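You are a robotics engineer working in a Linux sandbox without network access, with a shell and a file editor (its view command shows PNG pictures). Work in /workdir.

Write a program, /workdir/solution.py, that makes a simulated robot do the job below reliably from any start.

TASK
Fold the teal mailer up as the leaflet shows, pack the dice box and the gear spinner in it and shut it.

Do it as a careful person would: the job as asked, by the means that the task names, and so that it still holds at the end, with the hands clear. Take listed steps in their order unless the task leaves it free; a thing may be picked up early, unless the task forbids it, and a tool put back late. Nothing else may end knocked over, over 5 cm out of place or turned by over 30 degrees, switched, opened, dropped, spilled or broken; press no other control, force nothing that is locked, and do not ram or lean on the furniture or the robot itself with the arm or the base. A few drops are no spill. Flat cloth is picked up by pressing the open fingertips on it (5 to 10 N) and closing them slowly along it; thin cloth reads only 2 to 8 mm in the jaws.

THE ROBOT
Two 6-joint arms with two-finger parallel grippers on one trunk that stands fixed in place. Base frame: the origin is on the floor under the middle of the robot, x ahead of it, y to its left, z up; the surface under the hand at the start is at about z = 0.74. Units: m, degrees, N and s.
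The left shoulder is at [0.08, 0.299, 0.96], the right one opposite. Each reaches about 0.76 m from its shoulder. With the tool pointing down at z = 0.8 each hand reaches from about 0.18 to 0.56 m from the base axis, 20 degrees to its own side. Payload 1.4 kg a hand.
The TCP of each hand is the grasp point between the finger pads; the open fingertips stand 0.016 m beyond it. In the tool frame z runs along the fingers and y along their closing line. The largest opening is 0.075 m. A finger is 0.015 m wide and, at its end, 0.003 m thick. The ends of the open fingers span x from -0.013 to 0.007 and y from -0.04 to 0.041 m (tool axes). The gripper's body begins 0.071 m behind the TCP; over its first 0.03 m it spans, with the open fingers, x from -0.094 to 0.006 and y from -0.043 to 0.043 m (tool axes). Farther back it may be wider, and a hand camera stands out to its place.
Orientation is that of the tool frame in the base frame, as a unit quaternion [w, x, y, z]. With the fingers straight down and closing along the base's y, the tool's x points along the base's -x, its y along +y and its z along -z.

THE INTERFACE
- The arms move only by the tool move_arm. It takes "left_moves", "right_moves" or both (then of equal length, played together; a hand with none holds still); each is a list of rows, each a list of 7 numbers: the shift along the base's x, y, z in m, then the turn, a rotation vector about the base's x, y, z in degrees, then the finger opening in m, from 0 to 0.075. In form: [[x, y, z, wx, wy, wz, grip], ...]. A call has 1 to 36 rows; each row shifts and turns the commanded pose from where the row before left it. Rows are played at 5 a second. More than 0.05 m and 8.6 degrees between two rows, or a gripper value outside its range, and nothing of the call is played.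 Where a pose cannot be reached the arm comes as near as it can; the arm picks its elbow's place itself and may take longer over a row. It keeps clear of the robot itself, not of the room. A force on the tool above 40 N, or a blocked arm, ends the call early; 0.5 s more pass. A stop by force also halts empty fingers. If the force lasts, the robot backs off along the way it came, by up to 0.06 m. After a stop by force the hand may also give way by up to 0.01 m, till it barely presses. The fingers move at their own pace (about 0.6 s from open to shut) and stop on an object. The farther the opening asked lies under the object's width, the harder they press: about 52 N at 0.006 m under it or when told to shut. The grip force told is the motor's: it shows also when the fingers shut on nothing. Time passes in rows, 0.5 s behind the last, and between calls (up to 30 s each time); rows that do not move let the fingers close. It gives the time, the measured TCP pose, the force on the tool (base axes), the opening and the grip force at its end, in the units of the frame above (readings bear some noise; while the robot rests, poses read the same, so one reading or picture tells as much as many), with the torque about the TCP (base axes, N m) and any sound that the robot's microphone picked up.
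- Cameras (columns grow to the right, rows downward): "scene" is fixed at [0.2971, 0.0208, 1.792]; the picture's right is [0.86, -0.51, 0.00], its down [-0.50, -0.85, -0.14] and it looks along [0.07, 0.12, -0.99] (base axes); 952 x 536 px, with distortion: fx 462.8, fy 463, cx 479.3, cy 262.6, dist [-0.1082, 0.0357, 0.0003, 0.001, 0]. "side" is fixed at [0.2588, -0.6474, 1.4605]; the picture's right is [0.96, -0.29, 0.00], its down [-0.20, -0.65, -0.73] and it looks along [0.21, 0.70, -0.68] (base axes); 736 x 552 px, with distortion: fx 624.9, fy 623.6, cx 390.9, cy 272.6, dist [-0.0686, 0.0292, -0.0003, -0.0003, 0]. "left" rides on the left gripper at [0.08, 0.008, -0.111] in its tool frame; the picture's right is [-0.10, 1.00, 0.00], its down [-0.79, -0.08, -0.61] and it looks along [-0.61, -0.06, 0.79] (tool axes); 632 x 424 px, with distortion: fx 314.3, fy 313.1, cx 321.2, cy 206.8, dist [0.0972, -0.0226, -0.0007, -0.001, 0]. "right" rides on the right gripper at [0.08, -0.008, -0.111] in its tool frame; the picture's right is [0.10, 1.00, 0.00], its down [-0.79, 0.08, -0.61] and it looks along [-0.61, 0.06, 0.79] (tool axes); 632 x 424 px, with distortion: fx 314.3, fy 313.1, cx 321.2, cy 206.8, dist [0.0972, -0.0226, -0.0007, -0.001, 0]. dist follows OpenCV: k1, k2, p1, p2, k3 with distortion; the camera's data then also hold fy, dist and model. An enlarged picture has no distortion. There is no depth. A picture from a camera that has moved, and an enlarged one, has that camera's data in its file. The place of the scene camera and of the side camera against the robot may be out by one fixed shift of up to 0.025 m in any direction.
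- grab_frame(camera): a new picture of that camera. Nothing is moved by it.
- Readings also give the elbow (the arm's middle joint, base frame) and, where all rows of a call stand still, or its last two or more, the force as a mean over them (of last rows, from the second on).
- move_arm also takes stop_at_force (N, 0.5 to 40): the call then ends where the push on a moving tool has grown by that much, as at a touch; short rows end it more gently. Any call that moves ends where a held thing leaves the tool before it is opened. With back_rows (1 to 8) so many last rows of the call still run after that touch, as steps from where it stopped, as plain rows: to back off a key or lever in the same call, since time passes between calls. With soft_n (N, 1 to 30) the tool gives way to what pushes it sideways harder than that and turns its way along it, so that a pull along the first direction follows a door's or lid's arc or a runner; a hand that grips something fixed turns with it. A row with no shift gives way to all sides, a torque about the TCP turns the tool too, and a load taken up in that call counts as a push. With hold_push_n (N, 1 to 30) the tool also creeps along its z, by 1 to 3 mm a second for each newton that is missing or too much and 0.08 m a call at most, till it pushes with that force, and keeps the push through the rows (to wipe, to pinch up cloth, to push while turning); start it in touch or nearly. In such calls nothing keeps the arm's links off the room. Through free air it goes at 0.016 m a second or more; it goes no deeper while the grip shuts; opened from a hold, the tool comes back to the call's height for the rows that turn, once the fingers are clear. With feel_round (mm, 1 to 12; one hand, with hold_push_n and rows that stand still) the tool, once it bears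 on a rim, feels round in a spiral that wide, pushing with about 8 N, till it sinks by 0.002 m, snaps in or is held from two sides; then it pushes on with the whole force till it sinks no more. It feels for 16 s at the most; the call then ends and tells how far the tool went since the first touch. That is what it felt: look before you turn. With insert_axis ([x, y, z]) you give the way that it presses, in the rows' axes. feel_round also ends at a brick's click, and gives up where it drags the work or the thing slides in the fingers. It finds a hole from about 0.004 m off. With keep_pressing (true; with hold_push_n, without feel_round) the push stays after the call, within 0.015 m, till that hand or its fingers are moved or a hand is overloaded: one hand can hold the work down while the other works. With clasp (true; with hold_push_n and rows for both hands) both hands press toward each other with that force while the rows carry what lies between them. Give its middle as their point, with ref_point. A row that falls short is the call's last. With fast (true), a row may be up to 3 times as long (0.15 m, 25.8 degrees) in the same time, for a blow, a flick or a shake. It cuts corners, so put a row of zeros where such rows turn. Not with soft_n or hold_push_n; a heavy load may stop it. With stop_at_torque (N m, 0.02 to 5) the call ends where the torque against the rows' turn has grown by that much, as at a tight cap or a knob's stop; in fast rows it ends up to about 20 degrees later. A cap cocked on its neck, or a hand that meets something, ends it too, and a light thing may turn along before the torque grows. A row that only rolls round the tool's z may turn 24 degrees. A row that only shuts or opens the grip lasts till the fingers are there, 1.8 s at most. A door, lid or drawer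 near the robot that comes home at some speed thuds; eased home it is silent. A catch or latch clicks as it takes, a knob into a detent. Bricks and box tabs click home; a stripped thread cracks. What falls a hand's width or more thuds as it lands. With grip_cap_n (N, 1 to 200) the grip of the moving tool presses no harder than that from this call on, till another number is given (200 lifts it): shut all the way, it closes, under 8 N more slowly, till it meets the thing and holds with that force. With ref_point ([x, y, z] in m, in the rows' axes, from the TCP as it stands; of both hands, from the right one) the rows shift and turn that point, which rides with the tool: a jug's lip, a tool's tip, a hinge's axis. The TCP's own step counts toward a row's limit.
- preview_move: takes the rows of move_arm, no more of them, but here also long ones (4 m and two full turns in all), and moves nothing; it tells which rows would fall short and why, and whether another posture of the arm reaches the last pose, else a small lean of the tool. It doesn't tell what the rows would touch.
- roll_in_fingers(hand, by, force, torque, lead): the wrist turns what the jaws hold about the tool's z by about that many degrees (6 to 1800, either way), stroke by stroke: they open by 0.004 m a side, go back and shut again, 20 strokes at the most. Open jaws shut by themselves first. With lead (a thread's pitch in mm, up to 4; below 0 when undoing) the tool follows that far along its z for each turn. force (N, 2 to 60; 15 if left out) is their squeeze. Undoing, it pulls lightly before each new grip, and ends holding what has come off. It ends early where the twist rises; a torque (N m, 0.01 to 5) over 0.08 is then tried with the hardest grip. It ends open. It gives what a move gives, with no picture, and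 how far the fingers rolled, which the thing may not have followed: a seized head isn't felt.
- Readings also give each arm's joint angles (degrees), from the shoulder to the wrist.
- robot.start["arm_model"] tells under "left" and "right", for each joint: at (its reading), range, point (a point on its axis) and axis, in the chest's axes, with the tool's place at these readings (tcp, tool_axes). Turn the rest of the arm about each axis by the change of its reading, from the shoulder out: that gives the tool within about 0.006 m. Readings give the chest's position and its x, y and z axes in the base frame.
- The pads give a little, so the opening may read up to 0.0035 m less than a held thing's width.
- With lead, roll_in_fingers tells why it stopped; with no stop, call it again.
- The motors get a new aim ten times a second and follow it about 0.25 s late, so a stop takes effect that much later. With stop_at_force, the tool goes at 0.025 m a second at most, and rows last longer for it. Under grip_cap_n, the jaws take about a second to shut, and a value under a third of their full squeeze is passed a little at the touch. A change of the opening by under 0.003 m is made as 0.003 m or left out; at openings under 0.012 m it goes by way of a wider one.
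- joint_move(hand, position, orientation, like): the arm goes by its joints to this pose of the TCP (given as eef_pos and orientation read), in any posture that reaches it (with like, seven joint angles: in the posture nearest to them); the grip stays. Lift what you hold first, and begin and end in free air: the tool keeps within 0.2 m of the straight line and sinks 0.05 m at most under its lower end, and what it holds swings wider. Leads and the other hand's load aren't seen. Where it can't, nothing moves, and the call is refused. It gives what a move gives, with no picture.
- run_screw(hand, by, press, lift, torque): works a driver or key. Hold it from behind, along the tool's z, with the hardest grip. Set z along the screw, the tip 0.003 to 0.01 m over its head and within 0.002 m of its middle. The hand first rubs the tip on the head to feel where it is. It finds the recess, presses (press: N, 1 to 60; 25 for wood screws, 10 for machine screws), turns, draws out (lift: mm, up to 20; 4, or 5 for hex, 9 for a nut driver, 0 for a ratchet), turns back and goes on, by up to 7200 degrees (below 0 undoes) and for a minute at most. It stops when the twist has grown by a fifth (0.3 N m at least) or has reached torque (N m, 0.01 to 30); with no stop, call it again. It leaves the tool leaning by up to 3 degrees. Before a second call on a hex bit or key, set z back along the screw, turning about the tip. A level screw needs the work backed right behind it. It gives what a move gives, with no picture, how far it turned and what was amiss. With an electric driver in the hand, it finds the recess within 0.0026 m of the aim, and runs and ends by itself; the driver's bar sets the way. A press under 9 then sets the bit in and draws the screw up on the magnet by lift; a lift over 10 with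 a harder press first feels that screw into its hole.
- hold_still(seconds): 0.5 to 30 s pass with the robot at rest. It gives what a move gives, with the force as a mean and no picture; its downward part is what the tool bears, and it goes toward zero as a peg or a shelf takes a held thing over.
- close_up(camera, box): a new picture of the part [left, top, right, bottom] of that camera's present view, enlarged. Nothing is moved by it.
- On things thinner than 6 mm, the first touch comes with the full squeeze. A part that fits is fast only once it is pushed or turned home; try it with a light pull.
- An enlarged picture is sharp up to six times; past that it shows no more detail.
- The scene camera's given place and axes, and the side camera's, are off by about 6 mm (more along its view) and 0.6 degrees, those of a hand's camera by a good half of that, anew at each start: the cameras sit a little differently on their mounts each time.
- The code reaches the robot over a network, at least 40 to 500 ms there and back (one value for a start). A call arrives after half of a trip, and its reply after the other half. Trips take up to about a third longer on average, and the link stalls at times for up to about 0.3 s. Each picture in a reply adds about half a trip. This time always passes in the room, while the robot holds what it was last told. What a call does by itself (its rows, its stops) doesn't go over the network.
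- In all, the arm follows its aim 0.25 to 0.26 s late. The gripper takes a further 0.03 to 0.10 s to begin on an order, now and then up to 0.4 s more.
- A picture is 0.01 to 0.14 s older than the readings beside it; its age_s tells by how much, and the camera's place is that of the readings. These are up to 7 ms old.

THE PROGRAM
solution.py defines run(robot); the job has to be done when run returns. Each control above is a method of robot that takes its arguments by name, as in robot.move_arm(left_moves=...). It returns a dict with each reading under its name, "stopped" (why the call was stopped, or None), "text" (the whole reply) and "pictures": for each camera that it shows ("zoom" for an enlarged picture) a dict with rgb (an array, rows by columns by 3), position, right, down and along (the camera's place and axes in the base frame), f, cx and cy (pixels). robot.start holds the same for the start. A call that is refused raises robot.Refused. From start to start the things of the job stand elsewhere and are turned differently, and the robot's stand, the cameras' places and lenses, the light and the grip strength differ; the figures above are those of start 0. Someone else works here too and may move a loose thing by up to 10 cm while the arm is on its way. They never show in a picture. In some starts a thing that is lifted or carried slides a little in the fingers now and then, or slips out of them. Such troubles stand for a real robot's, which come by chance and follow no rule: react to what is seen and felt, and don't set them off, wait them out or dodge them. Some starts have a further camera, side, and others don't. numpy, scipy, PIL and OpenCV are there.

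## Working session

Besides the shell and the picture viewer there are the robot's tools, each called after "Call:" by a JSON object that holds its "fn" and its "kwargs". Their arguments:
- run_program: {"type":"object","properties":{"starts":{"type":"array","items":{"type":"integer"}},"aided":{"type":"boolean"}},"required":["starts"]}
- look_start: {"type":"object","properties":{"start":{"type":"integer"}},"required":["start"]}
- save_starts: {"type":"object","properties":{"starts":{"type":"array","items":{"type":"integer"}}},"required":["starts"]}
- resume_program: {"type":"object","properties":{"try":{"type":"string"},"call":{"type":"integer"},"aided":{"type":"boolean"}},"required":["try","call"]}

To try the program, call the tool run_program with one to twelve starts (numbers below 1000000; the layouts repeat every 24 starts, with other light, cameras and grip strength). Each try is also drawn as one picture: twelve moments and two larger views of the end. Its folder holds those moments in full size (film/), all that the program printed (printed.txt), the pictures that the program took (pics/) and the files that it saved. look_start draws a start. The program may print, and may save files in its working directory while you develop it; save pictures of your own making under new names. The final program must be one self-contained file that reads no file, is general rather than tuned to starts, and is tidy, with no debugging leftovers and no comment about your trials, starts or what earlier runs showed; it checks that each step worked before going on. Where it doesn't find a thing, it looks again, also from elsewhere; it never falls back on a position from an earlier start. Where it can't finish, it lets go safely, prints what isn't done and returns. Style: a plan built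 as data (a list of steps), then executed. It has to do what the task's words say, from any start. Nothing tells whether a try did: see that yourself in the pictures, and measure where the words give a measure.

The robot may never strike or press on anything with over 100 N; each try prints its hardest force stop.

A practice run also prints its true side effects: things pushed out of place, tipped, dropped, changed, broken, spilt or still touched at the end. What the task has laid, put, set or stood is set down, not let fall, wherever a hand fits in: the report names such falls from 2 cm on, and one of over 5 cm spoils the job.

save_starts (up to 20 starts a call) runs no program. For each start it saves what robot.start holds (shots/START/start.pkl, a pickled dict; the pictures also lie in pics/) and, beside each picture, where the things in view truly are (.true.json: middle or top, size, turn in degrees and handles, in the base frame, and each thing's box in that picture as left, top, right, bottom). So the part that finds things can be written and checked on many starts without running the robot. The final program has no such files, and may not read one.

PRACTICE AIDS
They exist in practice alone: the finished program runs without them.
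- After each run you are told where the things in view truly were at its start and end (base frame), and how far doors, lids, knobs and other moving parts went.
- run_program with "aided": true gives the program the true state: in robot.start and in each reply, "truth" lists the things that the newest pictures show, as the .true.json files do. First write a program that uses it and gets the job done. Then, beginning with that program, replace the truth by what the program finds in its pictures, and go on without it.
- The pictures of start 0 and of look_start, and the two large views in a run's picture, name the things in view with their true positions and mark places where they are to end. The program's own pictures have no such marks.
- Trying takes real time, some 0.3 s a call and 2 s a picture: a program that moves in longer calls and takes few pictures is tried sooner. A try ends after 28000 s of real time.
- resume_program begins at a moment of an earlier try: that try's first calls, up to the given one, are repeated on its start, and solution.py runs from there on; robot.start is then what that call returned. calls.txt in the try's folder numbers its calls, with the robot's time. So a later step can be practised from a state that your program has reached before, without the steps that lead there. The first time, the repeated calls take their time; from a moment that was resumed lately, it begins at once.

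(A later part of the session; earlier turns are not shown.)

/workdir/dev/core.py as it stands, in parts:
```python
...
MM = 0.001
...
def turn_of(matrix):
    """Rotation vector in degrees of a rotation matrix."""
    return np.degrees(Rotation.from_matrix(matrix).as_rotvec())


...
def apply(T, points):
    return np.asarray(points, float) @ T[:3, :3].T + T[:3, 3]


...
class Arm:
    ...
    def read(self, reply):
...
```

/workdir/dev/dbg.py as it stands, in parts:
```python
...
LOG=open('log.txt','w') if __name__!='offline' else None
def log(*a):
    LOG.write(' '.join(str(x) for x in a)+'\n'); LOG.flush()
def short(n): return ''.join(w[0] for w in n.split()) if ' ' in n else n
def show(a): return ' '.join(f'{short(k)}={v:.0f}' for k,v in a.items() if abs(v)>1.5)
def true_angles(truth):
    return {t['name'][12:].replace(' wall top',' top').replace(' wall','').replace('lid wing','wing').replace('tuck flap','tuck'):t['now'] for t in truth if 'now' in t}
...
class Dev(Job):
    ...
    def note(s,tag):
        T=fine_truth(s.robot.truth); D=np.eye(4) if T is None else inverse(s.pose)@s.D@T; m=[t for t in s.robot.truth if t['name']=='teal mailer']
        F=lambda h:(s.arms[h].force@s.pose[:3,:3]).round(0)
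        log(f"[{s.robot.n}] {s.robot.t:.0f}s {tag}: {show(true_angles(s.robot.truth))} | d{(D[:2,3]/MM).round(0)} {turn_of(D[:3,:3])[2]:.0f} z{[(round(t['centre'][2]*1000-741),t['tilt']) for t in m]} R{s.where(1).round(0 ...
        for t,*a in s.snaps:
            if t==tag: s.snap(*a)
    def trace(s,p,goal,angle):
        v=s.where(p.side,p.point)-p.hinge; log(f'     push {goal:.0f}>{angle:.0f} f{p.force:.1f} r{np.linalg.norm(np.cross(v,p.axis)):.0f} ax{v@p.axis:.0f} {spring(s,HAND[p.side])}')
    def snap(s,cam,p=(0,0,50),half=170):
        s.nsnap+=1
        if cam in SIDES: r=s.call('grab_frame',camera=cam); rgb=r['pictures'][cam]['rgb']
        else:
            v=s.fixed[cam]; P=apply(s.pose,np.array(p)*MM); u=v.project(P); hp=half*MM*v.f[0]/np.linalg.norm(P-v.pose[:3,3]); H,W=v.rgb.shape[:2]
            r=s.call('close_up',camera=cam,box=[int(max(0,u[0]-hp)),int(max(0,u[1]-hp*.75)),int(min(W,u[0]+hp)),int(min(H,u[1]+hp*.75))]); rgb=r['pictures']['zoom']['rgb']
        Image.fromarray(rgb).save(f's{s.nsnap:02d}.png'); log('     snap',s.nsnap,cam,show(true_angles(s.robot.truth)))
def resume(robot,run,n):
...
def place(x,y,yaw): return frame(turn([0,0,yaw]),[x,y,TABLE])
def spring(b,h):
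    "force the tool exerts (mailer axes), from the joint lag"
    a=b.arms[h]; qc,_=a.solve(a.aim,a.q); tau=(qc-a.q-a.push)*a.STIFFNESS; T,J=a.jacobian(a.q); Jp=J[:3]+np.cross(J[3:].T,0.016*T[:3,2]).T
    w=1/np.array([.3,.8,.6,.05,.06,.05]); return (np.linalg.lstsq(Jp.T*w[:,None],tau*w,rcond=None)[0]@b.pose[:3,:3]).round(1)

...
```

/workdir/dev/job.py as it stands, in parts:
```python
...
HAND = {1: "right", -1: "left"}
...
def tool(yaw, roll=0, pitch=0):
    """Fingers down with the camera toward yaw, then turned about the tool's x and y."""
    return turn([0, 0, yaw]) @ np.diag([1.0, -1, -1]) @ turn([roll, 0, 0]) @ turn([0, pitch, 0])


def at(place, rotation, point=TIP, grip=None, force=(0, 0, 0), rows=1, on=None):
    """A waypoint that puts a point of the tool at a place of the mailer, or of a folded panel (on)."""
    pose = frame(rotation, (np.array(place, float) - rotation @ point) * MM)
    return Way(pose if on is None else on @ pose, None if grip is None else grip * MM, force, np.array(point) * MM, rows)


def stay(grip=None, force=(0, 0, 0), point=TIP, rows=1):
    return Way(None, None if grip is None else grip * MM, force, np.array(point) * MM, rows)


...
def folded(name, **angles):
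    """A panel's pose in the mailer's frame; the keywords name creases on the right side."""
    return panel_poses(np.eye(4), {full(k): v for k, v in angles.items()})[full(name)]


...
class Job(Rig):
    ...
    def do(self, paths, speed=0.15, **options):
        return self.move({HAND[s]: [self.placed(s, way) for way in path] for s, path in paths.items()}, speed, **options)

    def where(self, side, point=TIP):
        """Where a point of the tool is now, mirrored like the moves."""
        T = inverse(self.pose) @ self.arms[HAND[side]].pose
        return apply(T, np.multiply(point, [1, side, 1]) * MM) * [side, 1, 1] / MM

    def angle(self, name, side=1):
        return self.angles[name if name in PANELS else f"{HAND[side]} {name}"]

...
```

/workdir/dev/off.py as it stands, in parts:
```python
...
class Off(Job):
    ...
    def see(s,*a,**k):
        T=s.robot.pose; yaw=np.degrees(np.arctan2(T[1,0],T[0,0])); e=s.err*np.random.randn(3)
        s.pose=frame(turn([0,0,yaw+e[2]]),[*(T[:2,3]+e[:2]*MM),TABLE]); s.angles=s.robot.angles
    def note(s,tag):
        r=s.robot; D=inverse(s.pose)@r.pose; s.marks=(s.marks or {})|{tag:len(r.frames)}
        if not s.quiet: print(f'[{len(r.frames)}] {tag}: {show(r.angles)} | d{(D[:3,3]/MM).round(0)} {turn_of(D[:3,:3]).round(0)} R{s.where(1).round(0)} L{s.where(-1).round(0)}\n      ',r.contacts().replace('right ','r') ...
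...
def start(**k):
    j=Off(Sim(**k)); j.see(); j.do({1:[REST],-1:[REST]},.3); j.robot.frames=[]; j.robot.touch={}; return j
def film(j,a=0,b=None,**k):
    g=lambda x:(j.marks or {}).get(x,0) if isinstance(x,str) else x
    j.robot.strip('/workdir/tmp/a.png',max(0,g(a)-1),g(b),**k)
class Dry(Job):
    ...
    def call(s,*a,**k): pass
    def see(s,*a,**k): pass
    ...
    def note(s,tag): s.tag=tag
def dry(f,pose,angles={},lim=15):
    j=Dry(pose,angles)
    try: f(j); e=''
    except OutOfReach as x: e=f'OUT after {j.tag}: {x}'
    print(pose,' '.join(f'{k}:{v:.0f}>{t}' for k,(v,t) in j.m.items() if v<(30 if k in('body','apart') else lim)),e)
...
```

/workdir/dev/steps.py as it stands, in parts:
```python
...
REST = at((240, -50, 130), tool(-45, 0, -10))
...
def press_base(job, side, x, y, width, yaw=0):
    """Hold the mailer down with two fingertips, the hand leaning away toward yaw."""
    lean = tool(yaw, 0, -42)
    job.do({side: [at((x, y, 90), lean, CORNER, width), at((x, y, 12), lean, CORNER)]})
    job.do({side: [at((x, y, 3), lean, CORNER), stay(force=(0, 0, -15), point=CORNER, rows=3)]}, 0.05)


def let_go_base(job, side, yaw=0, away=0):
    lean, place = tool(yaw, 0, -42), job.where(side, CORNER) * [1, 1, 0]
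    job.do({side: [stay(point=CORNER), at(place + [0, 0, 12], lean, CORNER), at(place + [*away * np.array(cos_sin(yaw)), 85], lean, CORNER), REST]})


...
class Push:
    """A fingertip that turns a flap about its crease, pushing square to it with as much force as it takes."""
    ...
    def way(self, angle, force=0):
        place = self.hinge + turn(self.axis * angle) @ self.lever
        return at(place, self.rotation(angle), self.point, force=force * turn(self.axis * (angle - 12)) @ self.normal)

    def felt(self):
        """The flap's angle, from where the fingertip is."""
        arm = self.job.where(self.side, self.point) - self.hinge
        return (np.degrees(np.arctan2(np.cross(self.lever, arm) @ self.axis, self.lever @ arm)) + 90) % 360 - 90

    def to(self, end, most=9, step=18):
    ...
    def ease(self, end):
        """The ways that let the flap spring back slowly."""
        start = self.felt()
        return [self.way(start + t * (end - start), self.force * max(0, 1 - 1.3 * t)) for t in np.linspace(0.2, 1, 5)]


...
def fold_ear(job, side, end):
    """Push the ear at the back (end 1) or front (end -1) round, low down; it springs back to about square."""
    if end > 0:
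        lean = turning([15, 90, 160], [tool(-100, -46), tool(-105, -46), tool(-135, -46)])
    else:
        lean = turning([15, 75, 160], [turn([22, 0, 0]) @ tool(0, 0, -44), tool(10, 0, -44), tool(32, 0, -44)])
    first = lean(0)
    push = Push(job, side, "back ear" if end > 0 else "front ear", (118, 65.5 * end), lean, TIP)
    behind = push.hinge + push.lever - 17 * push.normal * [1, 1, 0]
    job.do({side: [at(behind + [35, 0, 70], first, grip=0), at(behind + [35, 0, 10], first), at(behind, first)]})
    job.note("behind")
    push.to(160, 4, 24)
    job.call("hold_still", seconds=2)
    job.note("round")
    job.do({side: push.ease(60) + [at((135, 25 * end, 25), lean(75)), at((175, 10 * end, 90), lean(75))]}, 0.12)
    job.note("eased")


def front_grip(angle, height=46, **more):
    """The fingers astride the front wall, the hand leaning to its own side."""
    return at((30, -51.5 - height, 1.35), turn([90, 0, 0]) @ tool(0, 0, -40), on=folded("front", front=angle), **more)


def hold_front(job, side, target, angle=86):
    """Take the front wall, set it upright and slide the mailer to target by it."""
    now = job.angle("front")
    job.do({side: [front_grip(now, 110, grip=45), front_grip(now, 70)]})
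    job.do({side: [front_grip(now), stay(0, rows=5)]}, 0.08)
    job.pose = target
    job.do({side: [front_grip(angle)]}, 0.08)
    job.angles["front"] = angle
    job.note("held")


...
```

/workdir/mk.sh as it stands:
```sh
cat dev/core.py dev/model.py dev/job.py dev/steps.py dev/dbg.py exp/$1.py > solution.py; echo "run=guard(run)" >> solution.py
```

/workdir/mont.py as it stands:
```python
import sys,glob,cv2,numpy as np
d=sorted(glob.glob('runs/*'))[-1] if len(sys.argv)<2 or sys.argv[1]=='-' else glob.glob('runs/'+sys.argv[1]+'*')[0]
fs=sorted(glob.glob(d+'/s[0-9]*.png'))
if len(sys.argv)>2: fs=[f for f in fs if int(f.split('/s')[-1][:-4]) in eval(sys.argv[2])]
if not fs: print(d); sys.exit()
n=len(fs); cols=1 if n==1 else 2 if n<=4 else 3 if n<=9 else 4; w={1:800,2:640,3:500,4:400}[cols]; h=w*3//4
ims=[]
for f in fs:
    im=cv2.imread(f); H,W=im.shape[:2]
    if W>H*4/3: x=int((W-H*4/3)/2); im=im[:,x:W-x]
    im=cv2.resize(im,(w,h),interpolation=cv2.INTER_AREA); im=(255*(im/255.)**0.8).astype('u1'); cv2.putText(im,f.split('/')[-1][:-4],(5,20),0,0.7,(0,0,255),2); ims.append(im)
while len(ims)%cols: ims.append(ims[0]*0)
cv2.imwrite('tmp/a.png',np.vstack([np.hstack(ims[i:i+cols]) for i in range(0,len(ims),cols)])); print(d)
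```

```bash
cd /workdir && python3 - <<'EOF'
s=open('dev/steps.py').read()
a=s.index('def hold_front(')
s=s[:a]+'''def carry(job, side, target):
    """Slide the mailer to target by its front wall."""
    now = job.angle("front")
    job.do({side: [front_grip(now, 110, grip=45), front_grip(now, 70)]})
    job.do({side: [front_grip(now), stay(0, rows=5)]}, 0.08)
    job.pose = target
    job.do({side: [front_grip(now)]}, 0.08)
    job.do({side: [stay(45, rows=3), front_grip(now, 110), REST]})
    job.note("carried")


def fold_ears(job, side):
    press_base(job, -side, 10, 0, 40)
    for end in (1, -1):
        fold_ear(job, side, end)
    job.do({side: [REST]})
    let_go_base(job, -side)
    job.note("ears")


def on_wall(outer, top, inner, reach, y=-10):
    """A spot on the outside of the inner wall and the way into the wall, with the side's creases at these angles."""
    wall = folded("inner", outer=outer, top=top, inner=inner)
    return apply(wall, np.array([reach, y, 0]) * MM) / MM, wall[:3, 2]


def raise_side(job, side):
    for _ in range(3):
        if job.angle("inner", side) > 7:
            break
        pinch_up(job, side, (209.6, -24), (1, 0), tool(-90, 0, -10), 24)
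        job.see()
        job.note("pinched")
    scoop, pad = tool(-90, -42, -10), (-1, -39, 16)
    job.do({side: [at((228, -22, 30), scoop, pad, 75)]})
    press_base(job, -side, 25, 0, 0)
    job.do({side: [at((218, -22, 3.5), scoop, pad), at((200, -22, 3.5), scoop, pad)]}, 0.04)
    job.note("under")
    arc = [on_wall(a, 0, 0, reach, y) for a, reach, y in ((12, 194, -18), (25, 185, -10), (40, 165, -5), (50, 138, 0))]
    job.do({side: [at(spot, scoop, pad, force=1.5 * inward) for spot, inward in arc]}, 0.1)
    job.note("up")
    push = Push(job, side, "outer", (138, 0), scoop, pad)
    push.to(104, 8, 14)
    job.call("hold_still", seconds=3)
    job.note("stop")
    job.do({side: push.ease(45) + [at((175, -10, 115), scoop, pad)]}, 0.12)
    job.note("rest")


def roll_side(job, side):
    def pusher(angles, force, reach=191):
        spot, inward = on_wall(*angles, reach)
        return at(spot, tool(-90, -42, -10), (-1, 39, 16), 75, force * inward)

    def pinch(angles, height, force, reach=195):
        (x, y, z), inward = on_wall(*angles, reach)
        width = np.hypot(85 - x, z - height)
        lean = np.degrees(np.arctan2(z - height, 85 - x))
        return at((x, y, z), tool(-90, -lean, -10), (-1, width / 2 + 1.5, 16), width, force * inward)

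    job.do({side: [at((215, -10, 130), tool(-90, -42, -10), (-1, 39, 16), 75), pusher((30, 0, 0), 0)]})
    job.do({side: [pusher(a, 1.5) for a in ((45, 5, 10), (60, 12, 15), (75, 15, 18), (90, 20, 20))]}, 0.1)
    job.note("again")
    job.do({side: [pusher(a, 2.5) for a in ((90, 35, 22), (90, 50, 22))]}, 0.08)
    job.note("bent")
    for angles, height in (((90, 60, 25), 38), ((90, 75, 28), 35), ((90, 88, 35), 30), ((90, 90, 50), 26), ((90, 90, 65), 21), ((90, 90, 80), 18)):
        job.do({side: [pinch(angles, height, 2)]}, 0.05)
        job.note(f"rolled{sum(angles)}")
    job.do({side: [at((79.85, -10, 18), tool(-90, 0, -10), grip=0, rows=5)]})
    job.note("clicked")
    job.do({side: [stay(35, rows=3), at((79.85, -25, 100), tool(-90, 0, -10)), REST]})
    let_go_base(job, -side)
    job.note("side")
'''
s=s.replace('push.to(160, 4, 24)','push.to(164, 4, 24)')
open('dev/steps.py','w').write(s)
EOF
cat > tmp/t.py <<'EOF'
exec(open('/workdir/dev/off.py').read())
pinch_up=lambda *a:0
A={'back':66,'front':80,'lid':-8,'right wing':6,'right inner':10,'right front ear':85,'right back ear':85,'left front ear':85,'left back ear':85}
def f(j): raise_side(j,1); roll_side(j,1); j.note('end')
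dry(f,(.41,0,-90),A)
j=start(pose=(.41,0,-90),angles=A); f(j); film(j,'up','clicked',n=12,eyes=((.1,-.45,.25),),at=(.08,0,.06))
EOF
python3 tmp/t.py | sed 's/front=[0-9]* //; s/lid=-[0-9]* //; s/lfe=.. lbe=..//; s/L.[mp]0~base:[0-9.]* //g'
```

```text
(0.41, 0, -90)  
[43] under: back=64  rfe=85 rbe=85 rw=6 ri=10 | d[ 0.  0. -0.] [-0. -0. -0.] R[172. -22.  29.] L[20. -2.  7.]
       R.m0~rinner:1.1
[54] up: back=63  rfe=85 rbe=85 rw=6 ro=52 rt=5 ri=9 | d[-0.  0. -0.] [-0. -0.  0.] R[90.  1. 69.] L[20. -2.  7.]
       R.m0~rinner:2.3 R.m0~router:1.7 R.m0~rtop:10.7
65>67 f2.0 r55; 81>80 f1.7 r55; 94>89 f1.9 r54; 103>92 f2.6 r54; 104>96 f4.2 r53; 104>99 f5.4 r54; 104>101 f6.2 r54; [104] stop: back=58  rfe=118 rbe=115 rw=5 ro=104 rt=4 ri=9 | d[-1.  0. -0.] [-0. -0. -0.] R[43.  1. 80.] L[20. -2.  7.]
       R.m0~router:8.1 rback ear~router:5.2 rfront ear~router:12.7
[116] rest: back=58  rfe=88 rbe=87 rw=5 ro=50 rt=4 ri=9 | d[-1.  0. -0.] [-0. -0. -0.] R[147.  -8. 144.] L[20. -2.  7.]
       R.m0~router:3.0 rback ear~router:0.5 rfront ear~router:0.9
[137] again: back=58  rfe=89 rbe=89 rw=5 ro=90 rt=21 ri=22 | d[-1.  0. -0.] [-0. -0. -0.] R[ 85. -12.  72.] L[20. -2.  7.]
       R.m0~table:2.4 R.p0~rinner:1.1 rback ear~router:0.3 rfront ear~router:0.3
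[142] bent: back=58  rfe=89 rbe=90 rw=5 ro=89 rt=45 ri=36 | d[-1.  0. -0.] [ 0.  0. -0.] R[ 71. -12.  50.] L[20. -2.  7.]
       R.p0~rinner:1.8 rback ear~rtop:0.7
[147] rolled175: back=58  rfe=89 rbe=90 rw=5 ro=89 rt=50 ri=41 | d[-1.  0. -0.] [ 0.  0. -0.] R[ 61. -12.  52.] L[19. -2.  7.]
       R.p0~rinner:1.9 rback ear~rtop:1.4 rfront ear~router:0.4
[153] rolled193: back=58  rfe=88 rbe=89 rw=5 ro=88 rt=61 ri=51 | d[-1.  0. -0.] [ 0. -0. -0.] R[ 63. -11.  43.] L[19. -2.  7.]
       R.p0~rinner:1.8 rback ear~rtop:1.7 rfront ear~router:0.4
[159] rolled213: back=58  rfe=87 rbe=87 rw=5 ro=86 rt=69 ri=63 | d[-1.  0. -0.] [ 0.  0. -0.] R[ 66. -11.  34.] L[19. -2.  7.]
       R.p0~rinner:2.0 rback ear~rtop:0.8 rfront ear~rinner:2.2 rfront ear~router:0.9
[164] rolled230: back=58  rfe=88 rbe=88 rw=5 ro=87 rt=68 ri=77 | d[-1.  0. -0.] [ 0.  0. -0.] R[ 68. -11.  29.] L[19. -2.  7.]
       R.p0~rinner:2.4 rback ear~rinner:2.1 rback ear~rtop:3.6 rfront ear~rinner:2.5 rfront ear~router:1.4
[168] rolled245: back=58  rfe=88 rbe=89 rw=5 ro=88 rt=67 ri=89 | d[-1.  0. -0.] [ 0.  0. -0.] R[ 72. -10.  26.] L[19. -2.  7.]
       R.p0~rinner:2.8 rback ear~rinner:4.9 rback ear~rtop:9.4 rfront ear~rinner:2.3 rfront ear~router:1.4
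[172] rolled260: back=59  rfe=89 rbe=89 rw=5 ro=89 rt=67 ri=101 | d[-1.  0. -0.] [ 0.  0. -0.] R[ 75. -10.  23.] L[19. -2.  7.]
       R.m0~router:1.1 R.p0~rinner:3.3 rback ear~rinner:9.9 rback ear~rtop:16.2 rfront ear~rinner:2.6 rfront ear~router:0.6 rfront ear~rtop:4.3
[180] clicked: back=61  rfe=88 rbe=89 rw=5 ro=88 rt=86 ri=95 | d[-1.  1. -0.] [ 0. -0.  0.] R[80. -9. 22.] L[19. -1.  7.]
       R.m0~router:35.5 R.m1~router:44.1 R.p0~rinner:34.5 R.p1~rinner:40.1 rback ear~rinner:14.3 rback ear~router:1.8 rback ear~rtop:117.9 rfront ear~rinner:37.6 rfront ear~router:14.6 rfront ear~rtop:181.1
[212] side: back=62  rfe=88 rbe=88 rw=5 ro=88 rt=85 ri=90 | d[-1.  1. -0.] [-0. -0.  0.] R[242. -50. 131.] L[241. -50. 130.]
       rback ear~rinner:4.9 rback ear~router:0.7 rback ear~rtop:53.3 rfront ear~rinner:12.9 rfront ear~router:4.2 rfront ear~rtop:77.5
[212] end: back=62  rfe=88 rbe=88 rw=5 ro=88 rt=85 ri=90 | d[-1.  1. -0.] [-0. -0.  0.] R[242. -50. 131.] L[241. -50. 130.]
       
```

```bash
cd /workdir && sed -i 's/pusher((30, 0, 0), 0)/pusher((37, 0, 0), 0)/' dev/steps.py && python3 - <<'EOF'
s=open('/workdir/dev/dbg.py').read()
s=s.replace("def trace(s,p,goal,angle):\n        v=s.where(p.side,p.point)-p.hinge; log(f'     push {goal:.0f}>{angle:.0f} f{p.force:.1f} r{np.linalg.norm(np.cross(v,p.axis)):.0f} ax{v@p.axis:.0f} {spring(s,HAND[p.side])}')",
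"def trace(s,p,goal,angle):\n        v=s.where(p.side,p.point)-p.hinge; LOG.write(f'{goal:.0f}>{angle:.0f} f{p.force:.1f} r{np.linalg.norm(np.cross(v,p.axis)):.0f}; ')")
s=s.replace("""log(f"[{s.robot.n}] {s.robot.t:.0f}s {tag}: {show(true_angles(s.robot.truth))} | d{(D[:2,3]/MM).round(0)} {turn_of(D[:3,:3])[2]:.0f} z{[(round(t['centre'][2]*1000-741),t['tilt']) for t in m]} R{s.where(1).round(0)} {F('right')} w{s.arms['right'].width/MM:.0f} L{s.where(-1).round(0)} {F('left')} w{s.arms['left'].width/MM:.0f}")""",
"""now=true_angles(s.robot.truth); old=s.__dict__.setdefault('told',{}); ch={k:v for k,v in now.items() if abs(v-old.get(k,0))>1.5}; old.update(ch); V=lambda v:','.join(str(int(round(x))) for x in v); H=''
        for sd,h in HAND.items():
            p=s.where(sd)
            if np.abs(p-old.get(h,0)).max()>2 and p[0]<225: H+=f" {h[0].upper()}({V(p)}) F({V(F(h))}) w{s.arms[h].width/MM:.0f}"; old[h]=p
        z=[(round(t['centre'][2]*1000-741),t['tilt']) for t in m]
        log(f"\\n[{s.robot.n}] {s.robot.t:.0f}s {tag}: {' '.join(f'{short(k)}={v:.0f}' for k,v in ch.items())} | d{V([*D[:2,3]/MM,turn_of(D[:3,:3])[2]])}{'' if z==[(0,0)] else z}{H}")""")
s=s.replace("log('     snap',s.nsnap,cam,show(true_angles(s.robot.truth)))","LOG.write(f'snap{s.nsnap} ')")
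open('/workdir/dev/dbg.py','w').write(s)
EOF
cat > rl.sh <<'EOF'
d=$(python3 mont.py "$@"); echo $d; grep -v '^$' $d/log.txt | cut -c1-260
EOF
cat > exp/f1.py <<'EOF'
def run(robot):
    j=resume(robot,'036',138); j.see()
    j.snaps=[('stop','side',(80,0,50),150),('rolled213','side',(80,0,50),130),('clicked','side',(80,0,50),130),('side','side',(50,0,30),130)]
    carry(j,-1,place(.41,0,-90)); j.see(); j.note('seen')
    for s in(-1,1): fold_ears(j,s); j.see(); j.note('seen')
    raise_side(j,1); roll_side(j,1); j.see(); j.note('end'); log(show(j.angles))
EOF
sh mk.sh f1
```

```text
(no output)
```

Call:
{"fn": "resume_program", "kwargs": {"try": "036_start22", "call": 138, "aided": true}}

```text
start 22: the program ran to its end; ended at 407 s after 119 calls; force stops 0; side effects: none; picture: runs/037_start22/film.png
truly, at the start (base frame, m): teal mailer middle [0.38, 0.037, 0.741], turned -85.0 degrees; dice box middle [0.351, -0.26, 0.749], turned 95.0 degrees; teal mailer inside top [0.384, 0.037, 0.743], turned -85.0 degrees; gear spinner middle [0.537, 0.261, 0.748], turned 26.0 degrees; teal mailer right inner wall middle [0.397, -0.143, 0.741], turned to -0.0 degrees (shut 90.0, open 0.0); teal mailer right wall top middle [0.394, -0.11, 0.741], turned to -0.0 degrees (shut 90.0, open 0.0); teal mailer right outer wall middle [0.391, -0.076, 0.741], turned to -0.0 degrees (shut 90.0, open 0.0); teal mailer right front ear middle [0.309, -0.072, 0.741], turned to -0.0 degrees (shut 90.0, open 0.0); teal mailer right back ear middle [0.47, -0.058, 0.741], turned to 0.0 degrees (shut 90.0, open 0.0); teal mailer front wall middle [0.299, 0.03, 0.741], turned to 0.0 degrees (shut 90.0, open 0.0); teal mailer right lid wing middle [0.551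, -0.042, 0.741], turned to 0.0 degrees (shut 90.0, open 0.0); teal mailer back wall middle [0.462, 0.045, 0.741], turned to -0.0 degrees (shut 90.0, open 0.0); teal mailer lid middle [0.542, 0.052, 0.741], turned to -0.0 degrees (shut 90.0, open 0.0); teal mailer left inner wall middle [0.364, 0.217, 0.741], turned to -0.0 degrees (shut 90.0, open 0.0); teal mailer left front ear middle [0.291, 0.132, 0.741], turned to -0.0 degrees (shut 90.0, open 0.0); teal mailer left outer wall middle [0.37, 0.151, 0.741], turned to -0.0 degrees (shut 90.0, open 0.0)
truly, at the end (base frame, m): teal mailer middle [0.415, -0.002, 0.741], turned -92.0 degrees; dice box middle [0.351, -0.275, 0.749], turned 90.0 degrees; teal mailer inside top [0.419, -0.003, 0.743], turned -92.0 degrees; gear spinner middle [0.537, 0.261, 0.748], turned 26.0 degrees; teal mailer right wall top middle [0.412, -0.119, 0.796], turned to 30.8 degrees (shut 90.0, open 0.0); teal mailer left inner wall middle [0.421, 0.178, 0.742], turned to 0.1 degrees (shut 90.0, open 0.0); teal mailer right inner wall middle [0.413, -0.093, 0.812], turned to 66.5 degrees (shut 90.0, open 0.0); teal mailer left wall top middle [0.42, 0.145, 0.742], turned to 0.1 degrees (shut 90.0, open 0.0); teal mailer right outer wall middle [0.412, -0.103, 0.767], turned to 56.7 degrees (shut 90.0, open 0.0); teal mailer left front ear middle [0.376, 0.078, 0.777], turned to 91.7 degrees (shut 90.0, open 0.0); teal mailer right front ear middle [0.37, -0.082, 0.777], turned to 86.1 degrees (shut 90.0, open 0.0); teal mailer left outer wall middle [0.419, 0.112, 0.742], turned to 0.0 degrees (shut 90.0, open 0.0); teal mailer right back ear middle [0.459, -0.085, 0.778], turned to 87.0 degrees (shut 90.0, open 0.0); teal mailer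 left back ear middle [0.464, 0.074, 0.778], turned to 94.6 degrees (shut 90.0, open 0.0); teal mailer right lid wing middle [0.522, -0.1, 0.836], turned to 6.0 degrees (shut 90.0, open 0.0); teal mailer left lid wing middle [0.53, 0.088, 0.835], turned to 0.0 degrees (shut 90.0, open 0.0)
truly, parts that move: teal mailer right inner wall turns from 90 (shut) to 0 (open) degrees: -0 at the start, -0.1 to 122 on the way, 66.5 at the end; teal mailer right wall top turns from 90 (shut) to 0 (open) degrees: -0 at the start, -1.3 to 60 on the way, 30.8 at the end; teal mailer right outer wall turns from 90 (shut) to 0 (open) degrees: -0 at the start, -0.2 to 101.8 on the way, 56.7 at the end; teal mailer right front ear turns from 90 (shut) to 0 (open) degrees: -0 at the start, -8.5 to 163.8 on the way, 86.1 at the end; teal mailer right back ear turns from 90 (shut) to 0 (open) degrees: 0 at the start, -0.9 to 164.5 on the way, 87 at the end; teal mailer front wall turns from 90 (shut) to 0 (open) degrees: 0 at the start, 0 to 138.9 on the way, 66.6 at the end; teal mailer right lid wing turns from 90 (shut) to 0 (open) degrees: 0 at the start, 0 to 6 on the way, 6 at the end; teal mailer back wall turns from 90 (shut) to 0 (open) degrees: -0 at the start, -0 to 74.7 on the way, 60.8 at the end
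```

```bash
cd /workdir && sh rl.sh
```

```text
runs/037_start22
[146] 240s carried: rw=6 | d-1,4,-1
[150] 240s seen:  | d0,0,0
[153] 249s behind: front=81 back=70 lid=-8 | d0,0,0 R(9,-1,4) F(1,-3,17) w40 L(113,74,14) F(-1,2,-1) w0
-0>4 f2.0 r36; 28>28 f1.3 r36; 52>57 f1.4 r37; 81>85 f1.0 r38; 109>112 f1.0 r40; 136>139 f1.0 r41; 163>167 f1.0 r41; 
[161] 258s round: lbe=169 back=64 | d0,0,0 L(40,47,20) F(-1,-1,1) w0
[162] 262s eased: lbe=95 | d0,0,0 L(173,10,86) F(0,0,-1) w0
[163] 266s behind:  | d0,0,0 L(116,-74,11) F(-2,0,1) w0
-4>8 f2.0 r39; 32>27 f1.0 r37; 51>57 f1.8 r41; 81>82 f1.0 r39; 106>106 f1.0 r41; 130>131 f1.0 r41; 155>156 f1.0 r42; 164>165 f1.0 r42; 
[172] 277s round: lfe=166 front=75 | d0,0,0 L(40,-42,16) F(0,2,0) w0
[173] 280s eased: lfe=94 | d0,0,0 L(173,-11,89) F(1,0,0) w0
[175] 286s ears:  | d-1,0,0
[179] 286s seen:  | d0,0,0
[182] 295s behind:  | d0,0,0 R(117,76,15) F(1,0,1) w0 L(5,0,6) F(-1,1,16) w40
2>6 f2.0 r41; 30>31 f1.5 r40; 55>56 f1.3 r39; 80>80 f1.1 r38; 104>106 f1.1 r39; 130>130 f1.0 r38; 154>155 f1.0 r38; 164>164 f1.0 r38; 
[191] 305s round: rbe=164 back=62 | d0,0,0 R(44,48,21) F(1,-2,1) w0
[192] 309s eased: rbe=93 | d0,0,0 R(175,12,91) F(-1,1,0) w0
[193] 313s behind:  | d0,0,0 R(118,-73,14) F(2,0,1) w0
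1>17 f2.0 r40; 41>39 f1.0 r40; 63>66 f1.2 r43; 90>90 f1.0 r42; 114>112 f1.0 r42; 136>135 f1.3 r40; 159>160 f1.5 r39; 164>166 f1.3 r40; 
[202] 324s round: rfe=164 front=73 | d0,0,0 R(42,-45,19) F(0,1,0) w0
[203] 327s eased: rfe=93 | d0,0,0 R(174,-9,88) F(0,0,-1) w0
[205] 333s ears:  | d0,0,0
[209] 333s seen:  | d0,0,0
[218] 349s pinched: ri=5 | d0,0,0[(1, 0)] R(180,-20,52) F(-1,1,-1) w75
[227] 363s pinched: ri=12 | d0,0,0 R(176,-18,51) F(-1,3,-1) w75
[231] 372s under:  | d0,0,0 R(173,-22,30) F(0,2,-1) w75 L(22,0,5) F(0,1,15) w0
[232] 374s up: ri=14 rt=2 ro=51 | d0,0,0 R(98,2,76) F(6,-3,5) w75
63>71 f2.0 r65; 85>90 f1.0 r65; 104>102 f1.0 r66; 
[236] 381s stop: lfe=92 front=68 ro=102 rfe=132 rbe=118 | d0,0,0 R(42,2,92) F(4,-1,4) w75
snap1 
[238] 384s rest: rfe=93 rbe=93 ro=55 | d0,0,0 R(146,-9,140) F(0,0,-1) w75
[240] 388s again: rt=7 ri=21 ro=95 rfe=103 rbe=100 | d0,0,0 R(87,-11,73) F(1,-1,1) w75
[241] 389s bent: rt=22 ri=35 ro=98 rfe=112 rbe=106 | d0,0,0 R(70,-11,56) F(1,0,3) w75
[242] 390s rolled175: rt=38 ro=100 rfe=122 rbe=112 | d0,0,0 R(64,-12,51) F(3,-3,2) w61
[243] 391s rolled193: rt=60 rfe=120 | d0,0,0 R(64,-12,46) F(0,-1,4) w56
[244] 392s rolled213: ri=47 ro=99 rfe=114 rbe=109 | d0,0,0 R(61,-11,44) F(1,-3,5) w47
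snap2 
[246] 394s rolled230: rt=50 ri=66 rbe=107 | d0,0,0 R(61,-9,43) F(1,-3,7) w38
[247] 395s rolled245: ri=102 ro=89 rt=57 rfe=89 rbe=89 | d0,0,0 R(75,-11,24) F(-1,0,3) w28
[248] 396s rolled260: ri=109 | d0,0,0
[249] 398s clicked: ri=122 | d0,0,0 R(80,-10,23) F(2,-2,3) w8
snap3 
[252] 406s side: rt=31 ri=66 ro=57 rfe=86 rbe=87 | d0,0,0
snap4 
[257] 406s end:  | d0,0,0
front=67 back=61 lid=-8 lfe=92 lbe=95 rfe=86 rbe=87 rw=6 ro=57 rt=31 ri=66
```

View /workdir/tmp/a.png

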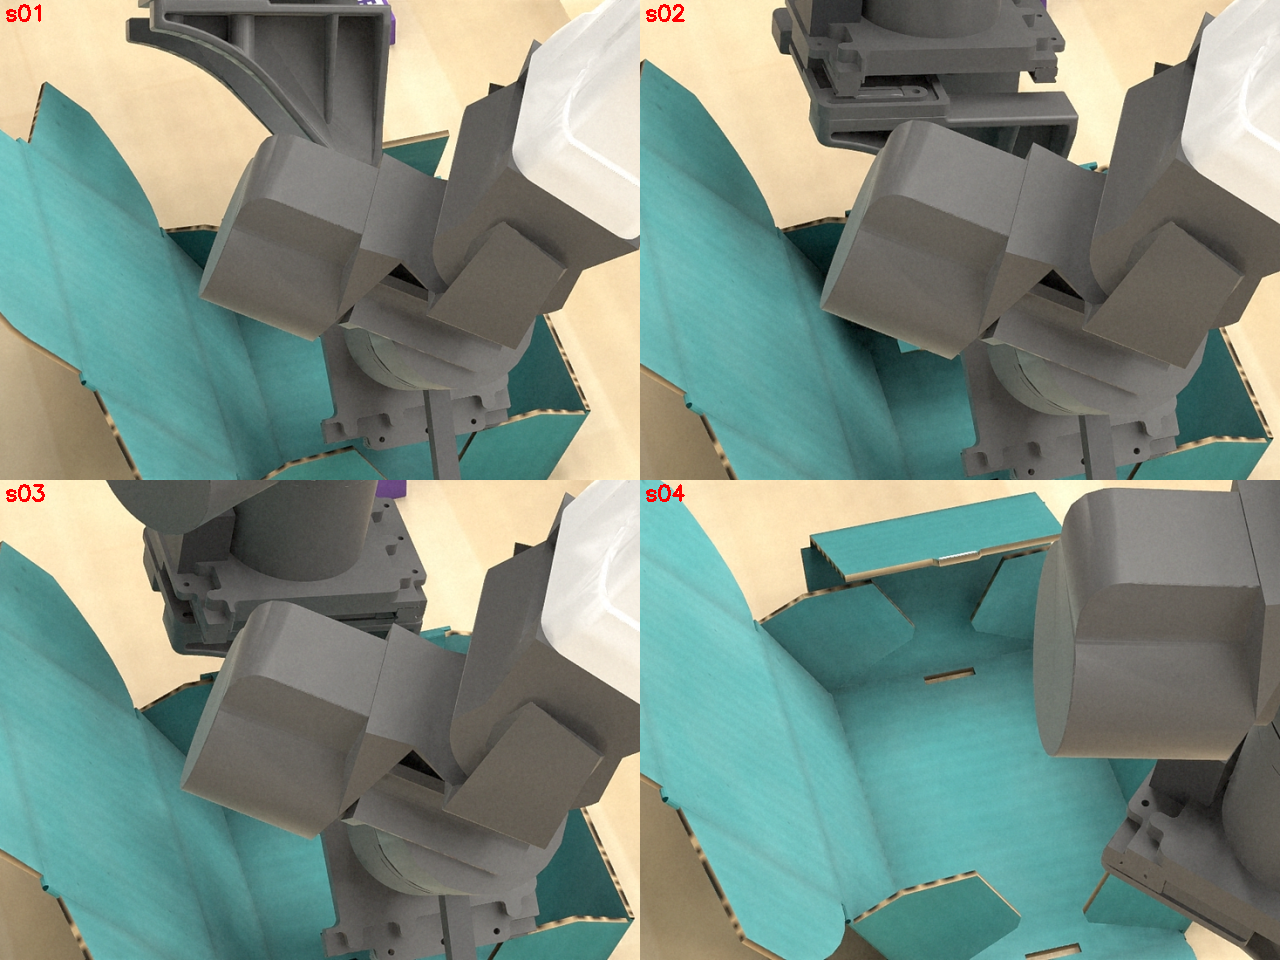

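```bash
cd /workdir
cat > exp/f1.py <<'EOF'
def run(robot):
    j=resume(robot,'036',131); pad=(-1,13,16)
    push=Push(j,1,"front",(26,-99),lambda angle: tool(22,np.interp(angle,[70,130],[42,52])),pad); push.force=4
    def rest(tag):
        j.do({1:push.ease(65)},.12); j.call('grab_frame',camera='right'); j.note(tag)
    def over(f,t):
        push.force=3; push.to(138,5); j.do({1:[push.way(146,f)]},.05)
        for _ in range(t): j.call('hold_still',seconds=30)
        j.call('grab_frame',camera='right'); j.note('over')
    j.call('hold_still',seconds=30); j.note('over'); rest('30s')
    over(4,2); rest('60 more')
    over(10,1); rest('hard')
    j.call('hold_still',seconds=30); j.call('grab_frame',camera='right'); j.note('later')
EOF
sed -i 's/if abs(v-old.get(k,0))>1.5}/if abs(v-old.get(k,0))>0.9}/' dev/dbg.py; sh mk.sh f1
```

```text
(no output)
```

Call:
{"fn": "resume_program", "kwargs": {"try": "036_start22", "call": 131, "aided": true}}

```text
start 22: the program ran to its end; ended at 379 s after 25 calls; force stops 0; side effects: order box is still touched; order box front is still touched; picture: runs/038_start22/film.png
truly, at the start (base frame, m): teal mailer middle [0.38, 0.037, 0.741], turned -85.0 degrees; dice box middle [0.351, -0.26, 0.749], turned 95.0 degrees; teal mailer inside top [0.384, 0.037, 0.743], turned -85.0 degrees; gear spinner middle [0.537, 0.261, 0.748], turned 26.0 degrees; teal mailer right inner wall middle [0.397, -0.143, 0.741], turned to -0.0 degrees (shut 90.0, open 0.0); teal mailer right wall top middle [0.394, -0.11, 0.741], turned to -0.0 degrees (shut 90.0, open 0.0); teal mailer right outer wall middle [0.391, -0.076, 0.741], turned to -0.0 degrees (shut 90.0, open 0.0); teal mailer right front ear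 middle [0.309, -0.072, 0.741], turned to -0.0 degrees (shut 90.0, open 0.0); teal mailer right back ear middle [0.47, -0.058, 0.741], turned to 0.0 degrees (shut 90.0, open 0.0); teal mailer front wall middle [0.299, 0.03, 0.741], turned to 0.0 degrees (shut 90.0, open 0.0); teal mailer right lid wing middle [0.551, -0.042, 0.741], turned to 0.0 degrees (shut 90.0, open 0.0); teal mailer back wall middle [0.462, 0.045, 0.741], turned to -0.0 degrees (shut 90.0, open 0.0); teal mailer lid middle [0.542, 0.052, 0.741], turned to -0.0 degrees (shut 90.0, open 0.0); teal mailer left inner wall middle [0.364, 0.217, 0.741], turned to -0.0 degrees (shut 90.0, open 0.0); teal mailer left front ear middle [0.291, 0.132, 0.741], turned to -0.0 degrees (shut 90.0, open 0.0); teal mailer left outer wall middle [0.37, 0.151, 0.741], turned to -0.0 degrees (shut 90.0, open 0.0)
truly, at the end (base frame, m): teal mailer middle [0.46, -0.009, 0.741], turned -81.0 degrees; dice box middle [0.351, -0.275, 0.749], turned 90.0 degrees; teal mailer inside top [0.464, -0.009, 0.743], turned -81.0 degrees; gear spinner middle [0.537, 0.261, 0.748], turned 26.0 degrees; teal mailer back wall middle [0.521, 0.0, 0.77], turned to 70.9 degrees (shut 90.0, open 0.0); teal mailer front wall middle [0.392, -0.02, 0.766], turned to 53.6 degrees (shut 90.0, open 0.0); teal mailer left back ear middle [0.506, 0.101, 0.769], turned to -0.9 degrees (shut 90.0, open 0.0); teal mailer right front ear middle [0.408, -0.121, 0.765], turned to -0.6 degrees (shut 90.0, open 0.0); teal mailer left outer wall middle [0.443, 0.103, 0.741], turned to 0.0 degrees (shut 90.0, open 0.0); teal mailer lid middle [0.553, 0.005, 0.844], turned to -7.7 degrees (shut 90.0, open 0.0); teal mailer left front ear middle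 [0.377, 0.082, 0.765], turned to -0.6 degrees (shut 90.0, open 0.0); teal mailer left wall top middle [0.438, 0.137, 0.742], turned to 0.0 degrees (shut 90.0, open 0.0); teal mailer right back ear middle [0.536, -0.101, 0.769], turned to -0.9 degrees (shut 90.0, open 0.0); teal mailer left lid wing middle [0.539, 0.098, 0.844], turned to 0.0 degrees (shut 90.0, open 0.0); teal mailer right outer wall middle [0.478, -0.122, 0.741], turned to -0.0 degrees (shut 90.0, open 0.0); teal mailer right lid wing middle [0.565, -0.089, 0.845], turned to 6.0 degrees (shut 90.0, open 0.0)
truly, parts that move: teal mailer right inner wall turns from 90 (shut) to 0 (open) degrees: -0 at the start, -0 to 0.1 on the way, 0.1 at the end; teal mailer right wall top turns from 90 (shut) to 0 (open) degrees: -0 at the start, -0 to 0.2 on the way, 0.2 at the end; teal mailer right outer wall turns from 90 (shut) to 0 (open) degrees: -0 at the start, -0 to 0.6 on the way, -0 at the end; teal mailer right front ear turns from 90 (shut) to 0 (open) degrees: -0 at the start, -9.6 to 1.3 on the way, -0.6 at the end; teal mailer right back ear turns from 90 (shut) to 0 (open) degrees: 0 at the start, -0.9 to 0 on the way, -0.9 at the end; teal mailer front wall turns from 90 (shut) to 0 (open) degrees: 0 at the start, 0 to 139.5 on the way, 53.6 at the end; teal mailer right lid wing turns from 90 (shut) to 0 (open) degrees: 0 at the start, 0 to 6 on the way, 6 at the end; teal mailer back wall turns from 90 (shut) to 0 (open) degrees: -0 at the start, -0 to 71.2 on the way, 70.9 at the end
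```

```bash
cd /workdir && sh rl.sh
```

```text
runs/038_start22
[132] 240s over: front=140 back=71 rfe=-10 lfe=-10 lid=-8 | d3,7,4 R(22,-3,42) F(1,-6,5) w26 L(7,30,5) F(1,2,13) w0
[134] 242s 30s: front=83 rfe=-0 lfe=-0 rw=6 | d3,7,4 R(23,-63,53) F(-1,2,-2) w26
84>97 f3.0 r62; 115>117 f1.1 r52; 135>133 f1.0 r51; 138>137 f1.3 r51; 
[142] 308s over: front=139 rfe=-9 lfe=-9 | d3,8,5 R(19,-3,43) F(0,-6,5) w26
[144] 310s 60 more: front=83 rfe=-1 lfe=-1 | d3,8,5 R(21,-62,54) F(1,1,-1) w26
86>102 f3.0 r64; 120>123 f1.0 r59; 138>135 f1.0 r68; 138>135 f1.5 r69; 138>135 f1.9 r69; 
[152] 347s over: front=110 | d3,8,5 R(17,15,59) F(-2,0,4) w25
[154] 348s hard: front=54 | d3,8,5 R(21,-58,57) F(-1,1,-2) w26
[156] 379s later:  | d3,8,5
```

```bash
cd /workdir
cat > exp/f1.py <<'EOF'
def run(robot):
    j=resume(robot,'036',131); pad=(-1,13,16); j.snaps=[('last','right')]
    push=Push(j,1,"front",(26,-97),lambda angle: tool(22,np.interp(angle,[70,130,160],[42,52,40])),pad); push.force=4
    for f in(6,9,12,15,18,18):
        a=push.felt(); j.do({1:[push.way(a+4,f)]},.05); j.call('grab_frame',camera='right'); j.trace(push,a+4,push.felt()); j.note(f'f{f}')
    j.call('hold_still',seconds=15); j.note('last')
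    j.do({1:push.ease(75)},.12); j.call('grab_frame',camera='right'); j.note('rest')
EOF
sh mk.sh f1
```

```text
(no output)
```

Call:
{"fn": "resume_program", "kwargs": {"try": "036_start22", "call": 131, "aided": true}}

```text
start 22: the program ran to its end; ended at 234 s after 16 calls; force stops 0; side effects: order box is still touched; picture: runs/039_start22/film.png
truly, at the start (base frame, m): teal mailer middle [0.38, 0.037, 0.741], turned -85.0 degrees; dice box middle [0.351, -0.26, 0.749], turned 95.0 degrees; teal mailer inside top [0.384, 0.037, 0.743], turned -85.0 degrees; gear spinner middle [0.537, 0.261, 0.748], turned 26.0 degrees; teal mailer right inner wall middle [0.397, -0.143, 0.741], turned to -0.0 degrees (shut 90.0, open 0.0); teal mailer right wall top middle [0.394, -0.11, 0.741], turned to -0.0 degrees (shut 90.0, open 0.0); teal mailer right outer wall middle [0.391, -0.076, 0.741], turned to -0.0 degrees (shut 90.0, open 0.0); teal mailer right front ear middle [0.309, -0.072, 0.741], turned to -0.0 degrees (shut 90.0, open 0.0); teal mailer right back ear middle [0.47, -0.058, 0.741], turned to 0.0 degrees (shut 90.0, open 0.0); teal mailer front wall middle [0.299, 0.03, 0.741], turned to 0.0 degrees (shut 90.0, open 0.0); teal mailer right lid wing middle [0.551, -0.042, 0.741], turned to 0.0 degrees (shut 90.0, open 0.0); teal mailer back wall middle [0.462, 0.045, 0.741], turned to -0.0 degrees (shut 90.0, open 0.0); teal mailer lid middle [0.542, 0.052, 0.741], turned to -0.0 degrees (shut 90.0, open 0.0); teal mailer left inner wall middle [0.364, 0.217, 0.741], turned to -0.0 degrees (shut 90.0, open 0.0); teal mailer left front ear middle [0.291, 0.132, 0.741], turned to -0.0 degrees (shut 90.0, open 0.0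); teal mailer left outer wall middle [0.37, 0.151, 0.741], turned to -0.0 degrees (shut 90.0, open 0.0)
truly, at the end (base frame, m): teal mailer middle [0.46, -0.009, 0.741], turned -82.0 degrees; dice box middle [0.351, -0.275, 0.749], turned 90.0 degrees; teal mailer inside top [0.464, -0.009, 0.743], turned -82.0 degrees; gear spinner middle [0.537, 0.261, 0.748], turned 26.0 degrees; teal mailer back wall middle [0.521, 0.0, 0.77], turned to 71.0 degrees (shut 90.0, open 0.0); teal mailer front wall middle [0.412, -0.016, 0.772], turned to 95.4 degrees (shut 90.0, open 0.0); teal mailer right front ear middle [0.411, -0.114, 0.772], turned to -41.2 degrees (shut 90.0, open 0.0); teal mailer left back ear middle [0.506, 0.101, 0.769], turned to -0.9 degrees (shut 90.0, open 0.0); teal mailer left outer wall middle [0.444, 0.103, 0.742], turned to 0.0 degrees (shut 90.0, open 0.0); teal mailer lid middle [0.553, 0.004, 0.844], turned to -7.7 degrees (shut 90.0, open 0.0); teal mailer left front ear middle [0.383, 0.077, 0.772], turned to -41.2 degrees (shut 90.0, open 0.0); teal mailer left wall top middle [0.439, 0.137, 0.742], turned to 0.0 degrees (shut 90.0, open 0.0); teal mailer right back ear middle [0.536, -0.102, 0.769], turned to -0.9 degrees (shut 90.0, open 0.0); teal mailer left lid wing middle [0.539, 0.098, 0.844], turned to 0.0 degrees (shut 90.0, open 0.0); teal mailer right outer wall middle [0.477, -0.122, 0.741], turned to -0.0 degrees (shut 90.0, open 0.0); teal mailer right lid wing middle [0.565, -0.089, 0.845], turned to 6.0 degrees (shut 90.0, open 0.0)
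truly, parts that move: teal mailer right inner wall turns from 90 (shut) to 0 (open) degrees: -0 at the start, -0 to -0 on the way, -0 at the end; teal mailer right wall top turns from 90 (shut) to 0 (open) degrees: -0 at the start, -0 to 0.2 on the way, 0.2 at the end; teal mailer right outer wall turns from 90 (shut) to 0 (open) degrees: -0 at the start, -0 to -0 on the way, -0 at the end; teal mailer right front ear turns from 90 (shut) to 0 (open) degrees: -0 at the start, -72.5 to -0 on the way, -41.2 at the end; teal mailer right back ear turns from 90 (shut) to 0 (open) degrees: 0 at the start, -0.9 to 0 on the way, -0.9 at the end; teal mailer front wall turns from 90 (shut) to 0 (open) degrees: 0 at the start, 0 to 159.3 on the way, 95.4 at the end; teal mailer right lid wing turns from 90 (shut) to 0 (open) degrees: 0 at the start, 0 to 6 on the way, 6 at the end; teal mailer back wall turns from 90 (shut) to 0 (open) degrees: -0 at the start, -0 to 71 on the way, 71 at the end
```

```bash
cd /workdir && sh rl.sh
```

```text
runs/039_start22
148>146 f4.0 r51; 
[133] 210s f6: front=140 back=71 rfe=-11 lfe=-11 lid=-8 | d3,7,4 R(22,-2,40) F(1,-5,5) w26 L(7,30,5) F(1,1,14) w0
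150>147 f4.0 r51; 
[135] 212s f9: front=142 rfe=-14 lfe=-14 | d3,7,4
151>149 f4.0 r51; 
[137] 213s f12: front=144 rfe=-19 lfe=-19 | d3,7,4 R(21,0,38) F(1,-9,10) w26
153>151 f4.0 r51; 
[139] 214s f15: front=146 rfe=-25 lfe=-25 | d3,7,4 R(21,1,36) F(0,-9,12) w25
155>154 f4.0 r51; 
[141] 215s f18: front=149 rfe=-34 lfe=-34 | d3,7,4 R(21,2,34) F(-1,-10,13) w25
158>158 f4.0 r52; 
[143] 216s f18: front=154 rfe=-54 lfe=-54 | d3,7,4 R(21,5,31) F(-1,-8,12) w25
[144] 231s last: front=159 rfe=-72 lfe=-72 | d3,7,4 R(20,7,28) F(-2,-6,11) w25
snap1 
[147] 233s rest: front=95 rfe=-41 lfe=-41 rw=6 | d3,7,4 R(22,-54,54) F(0,1,-2) w26
```

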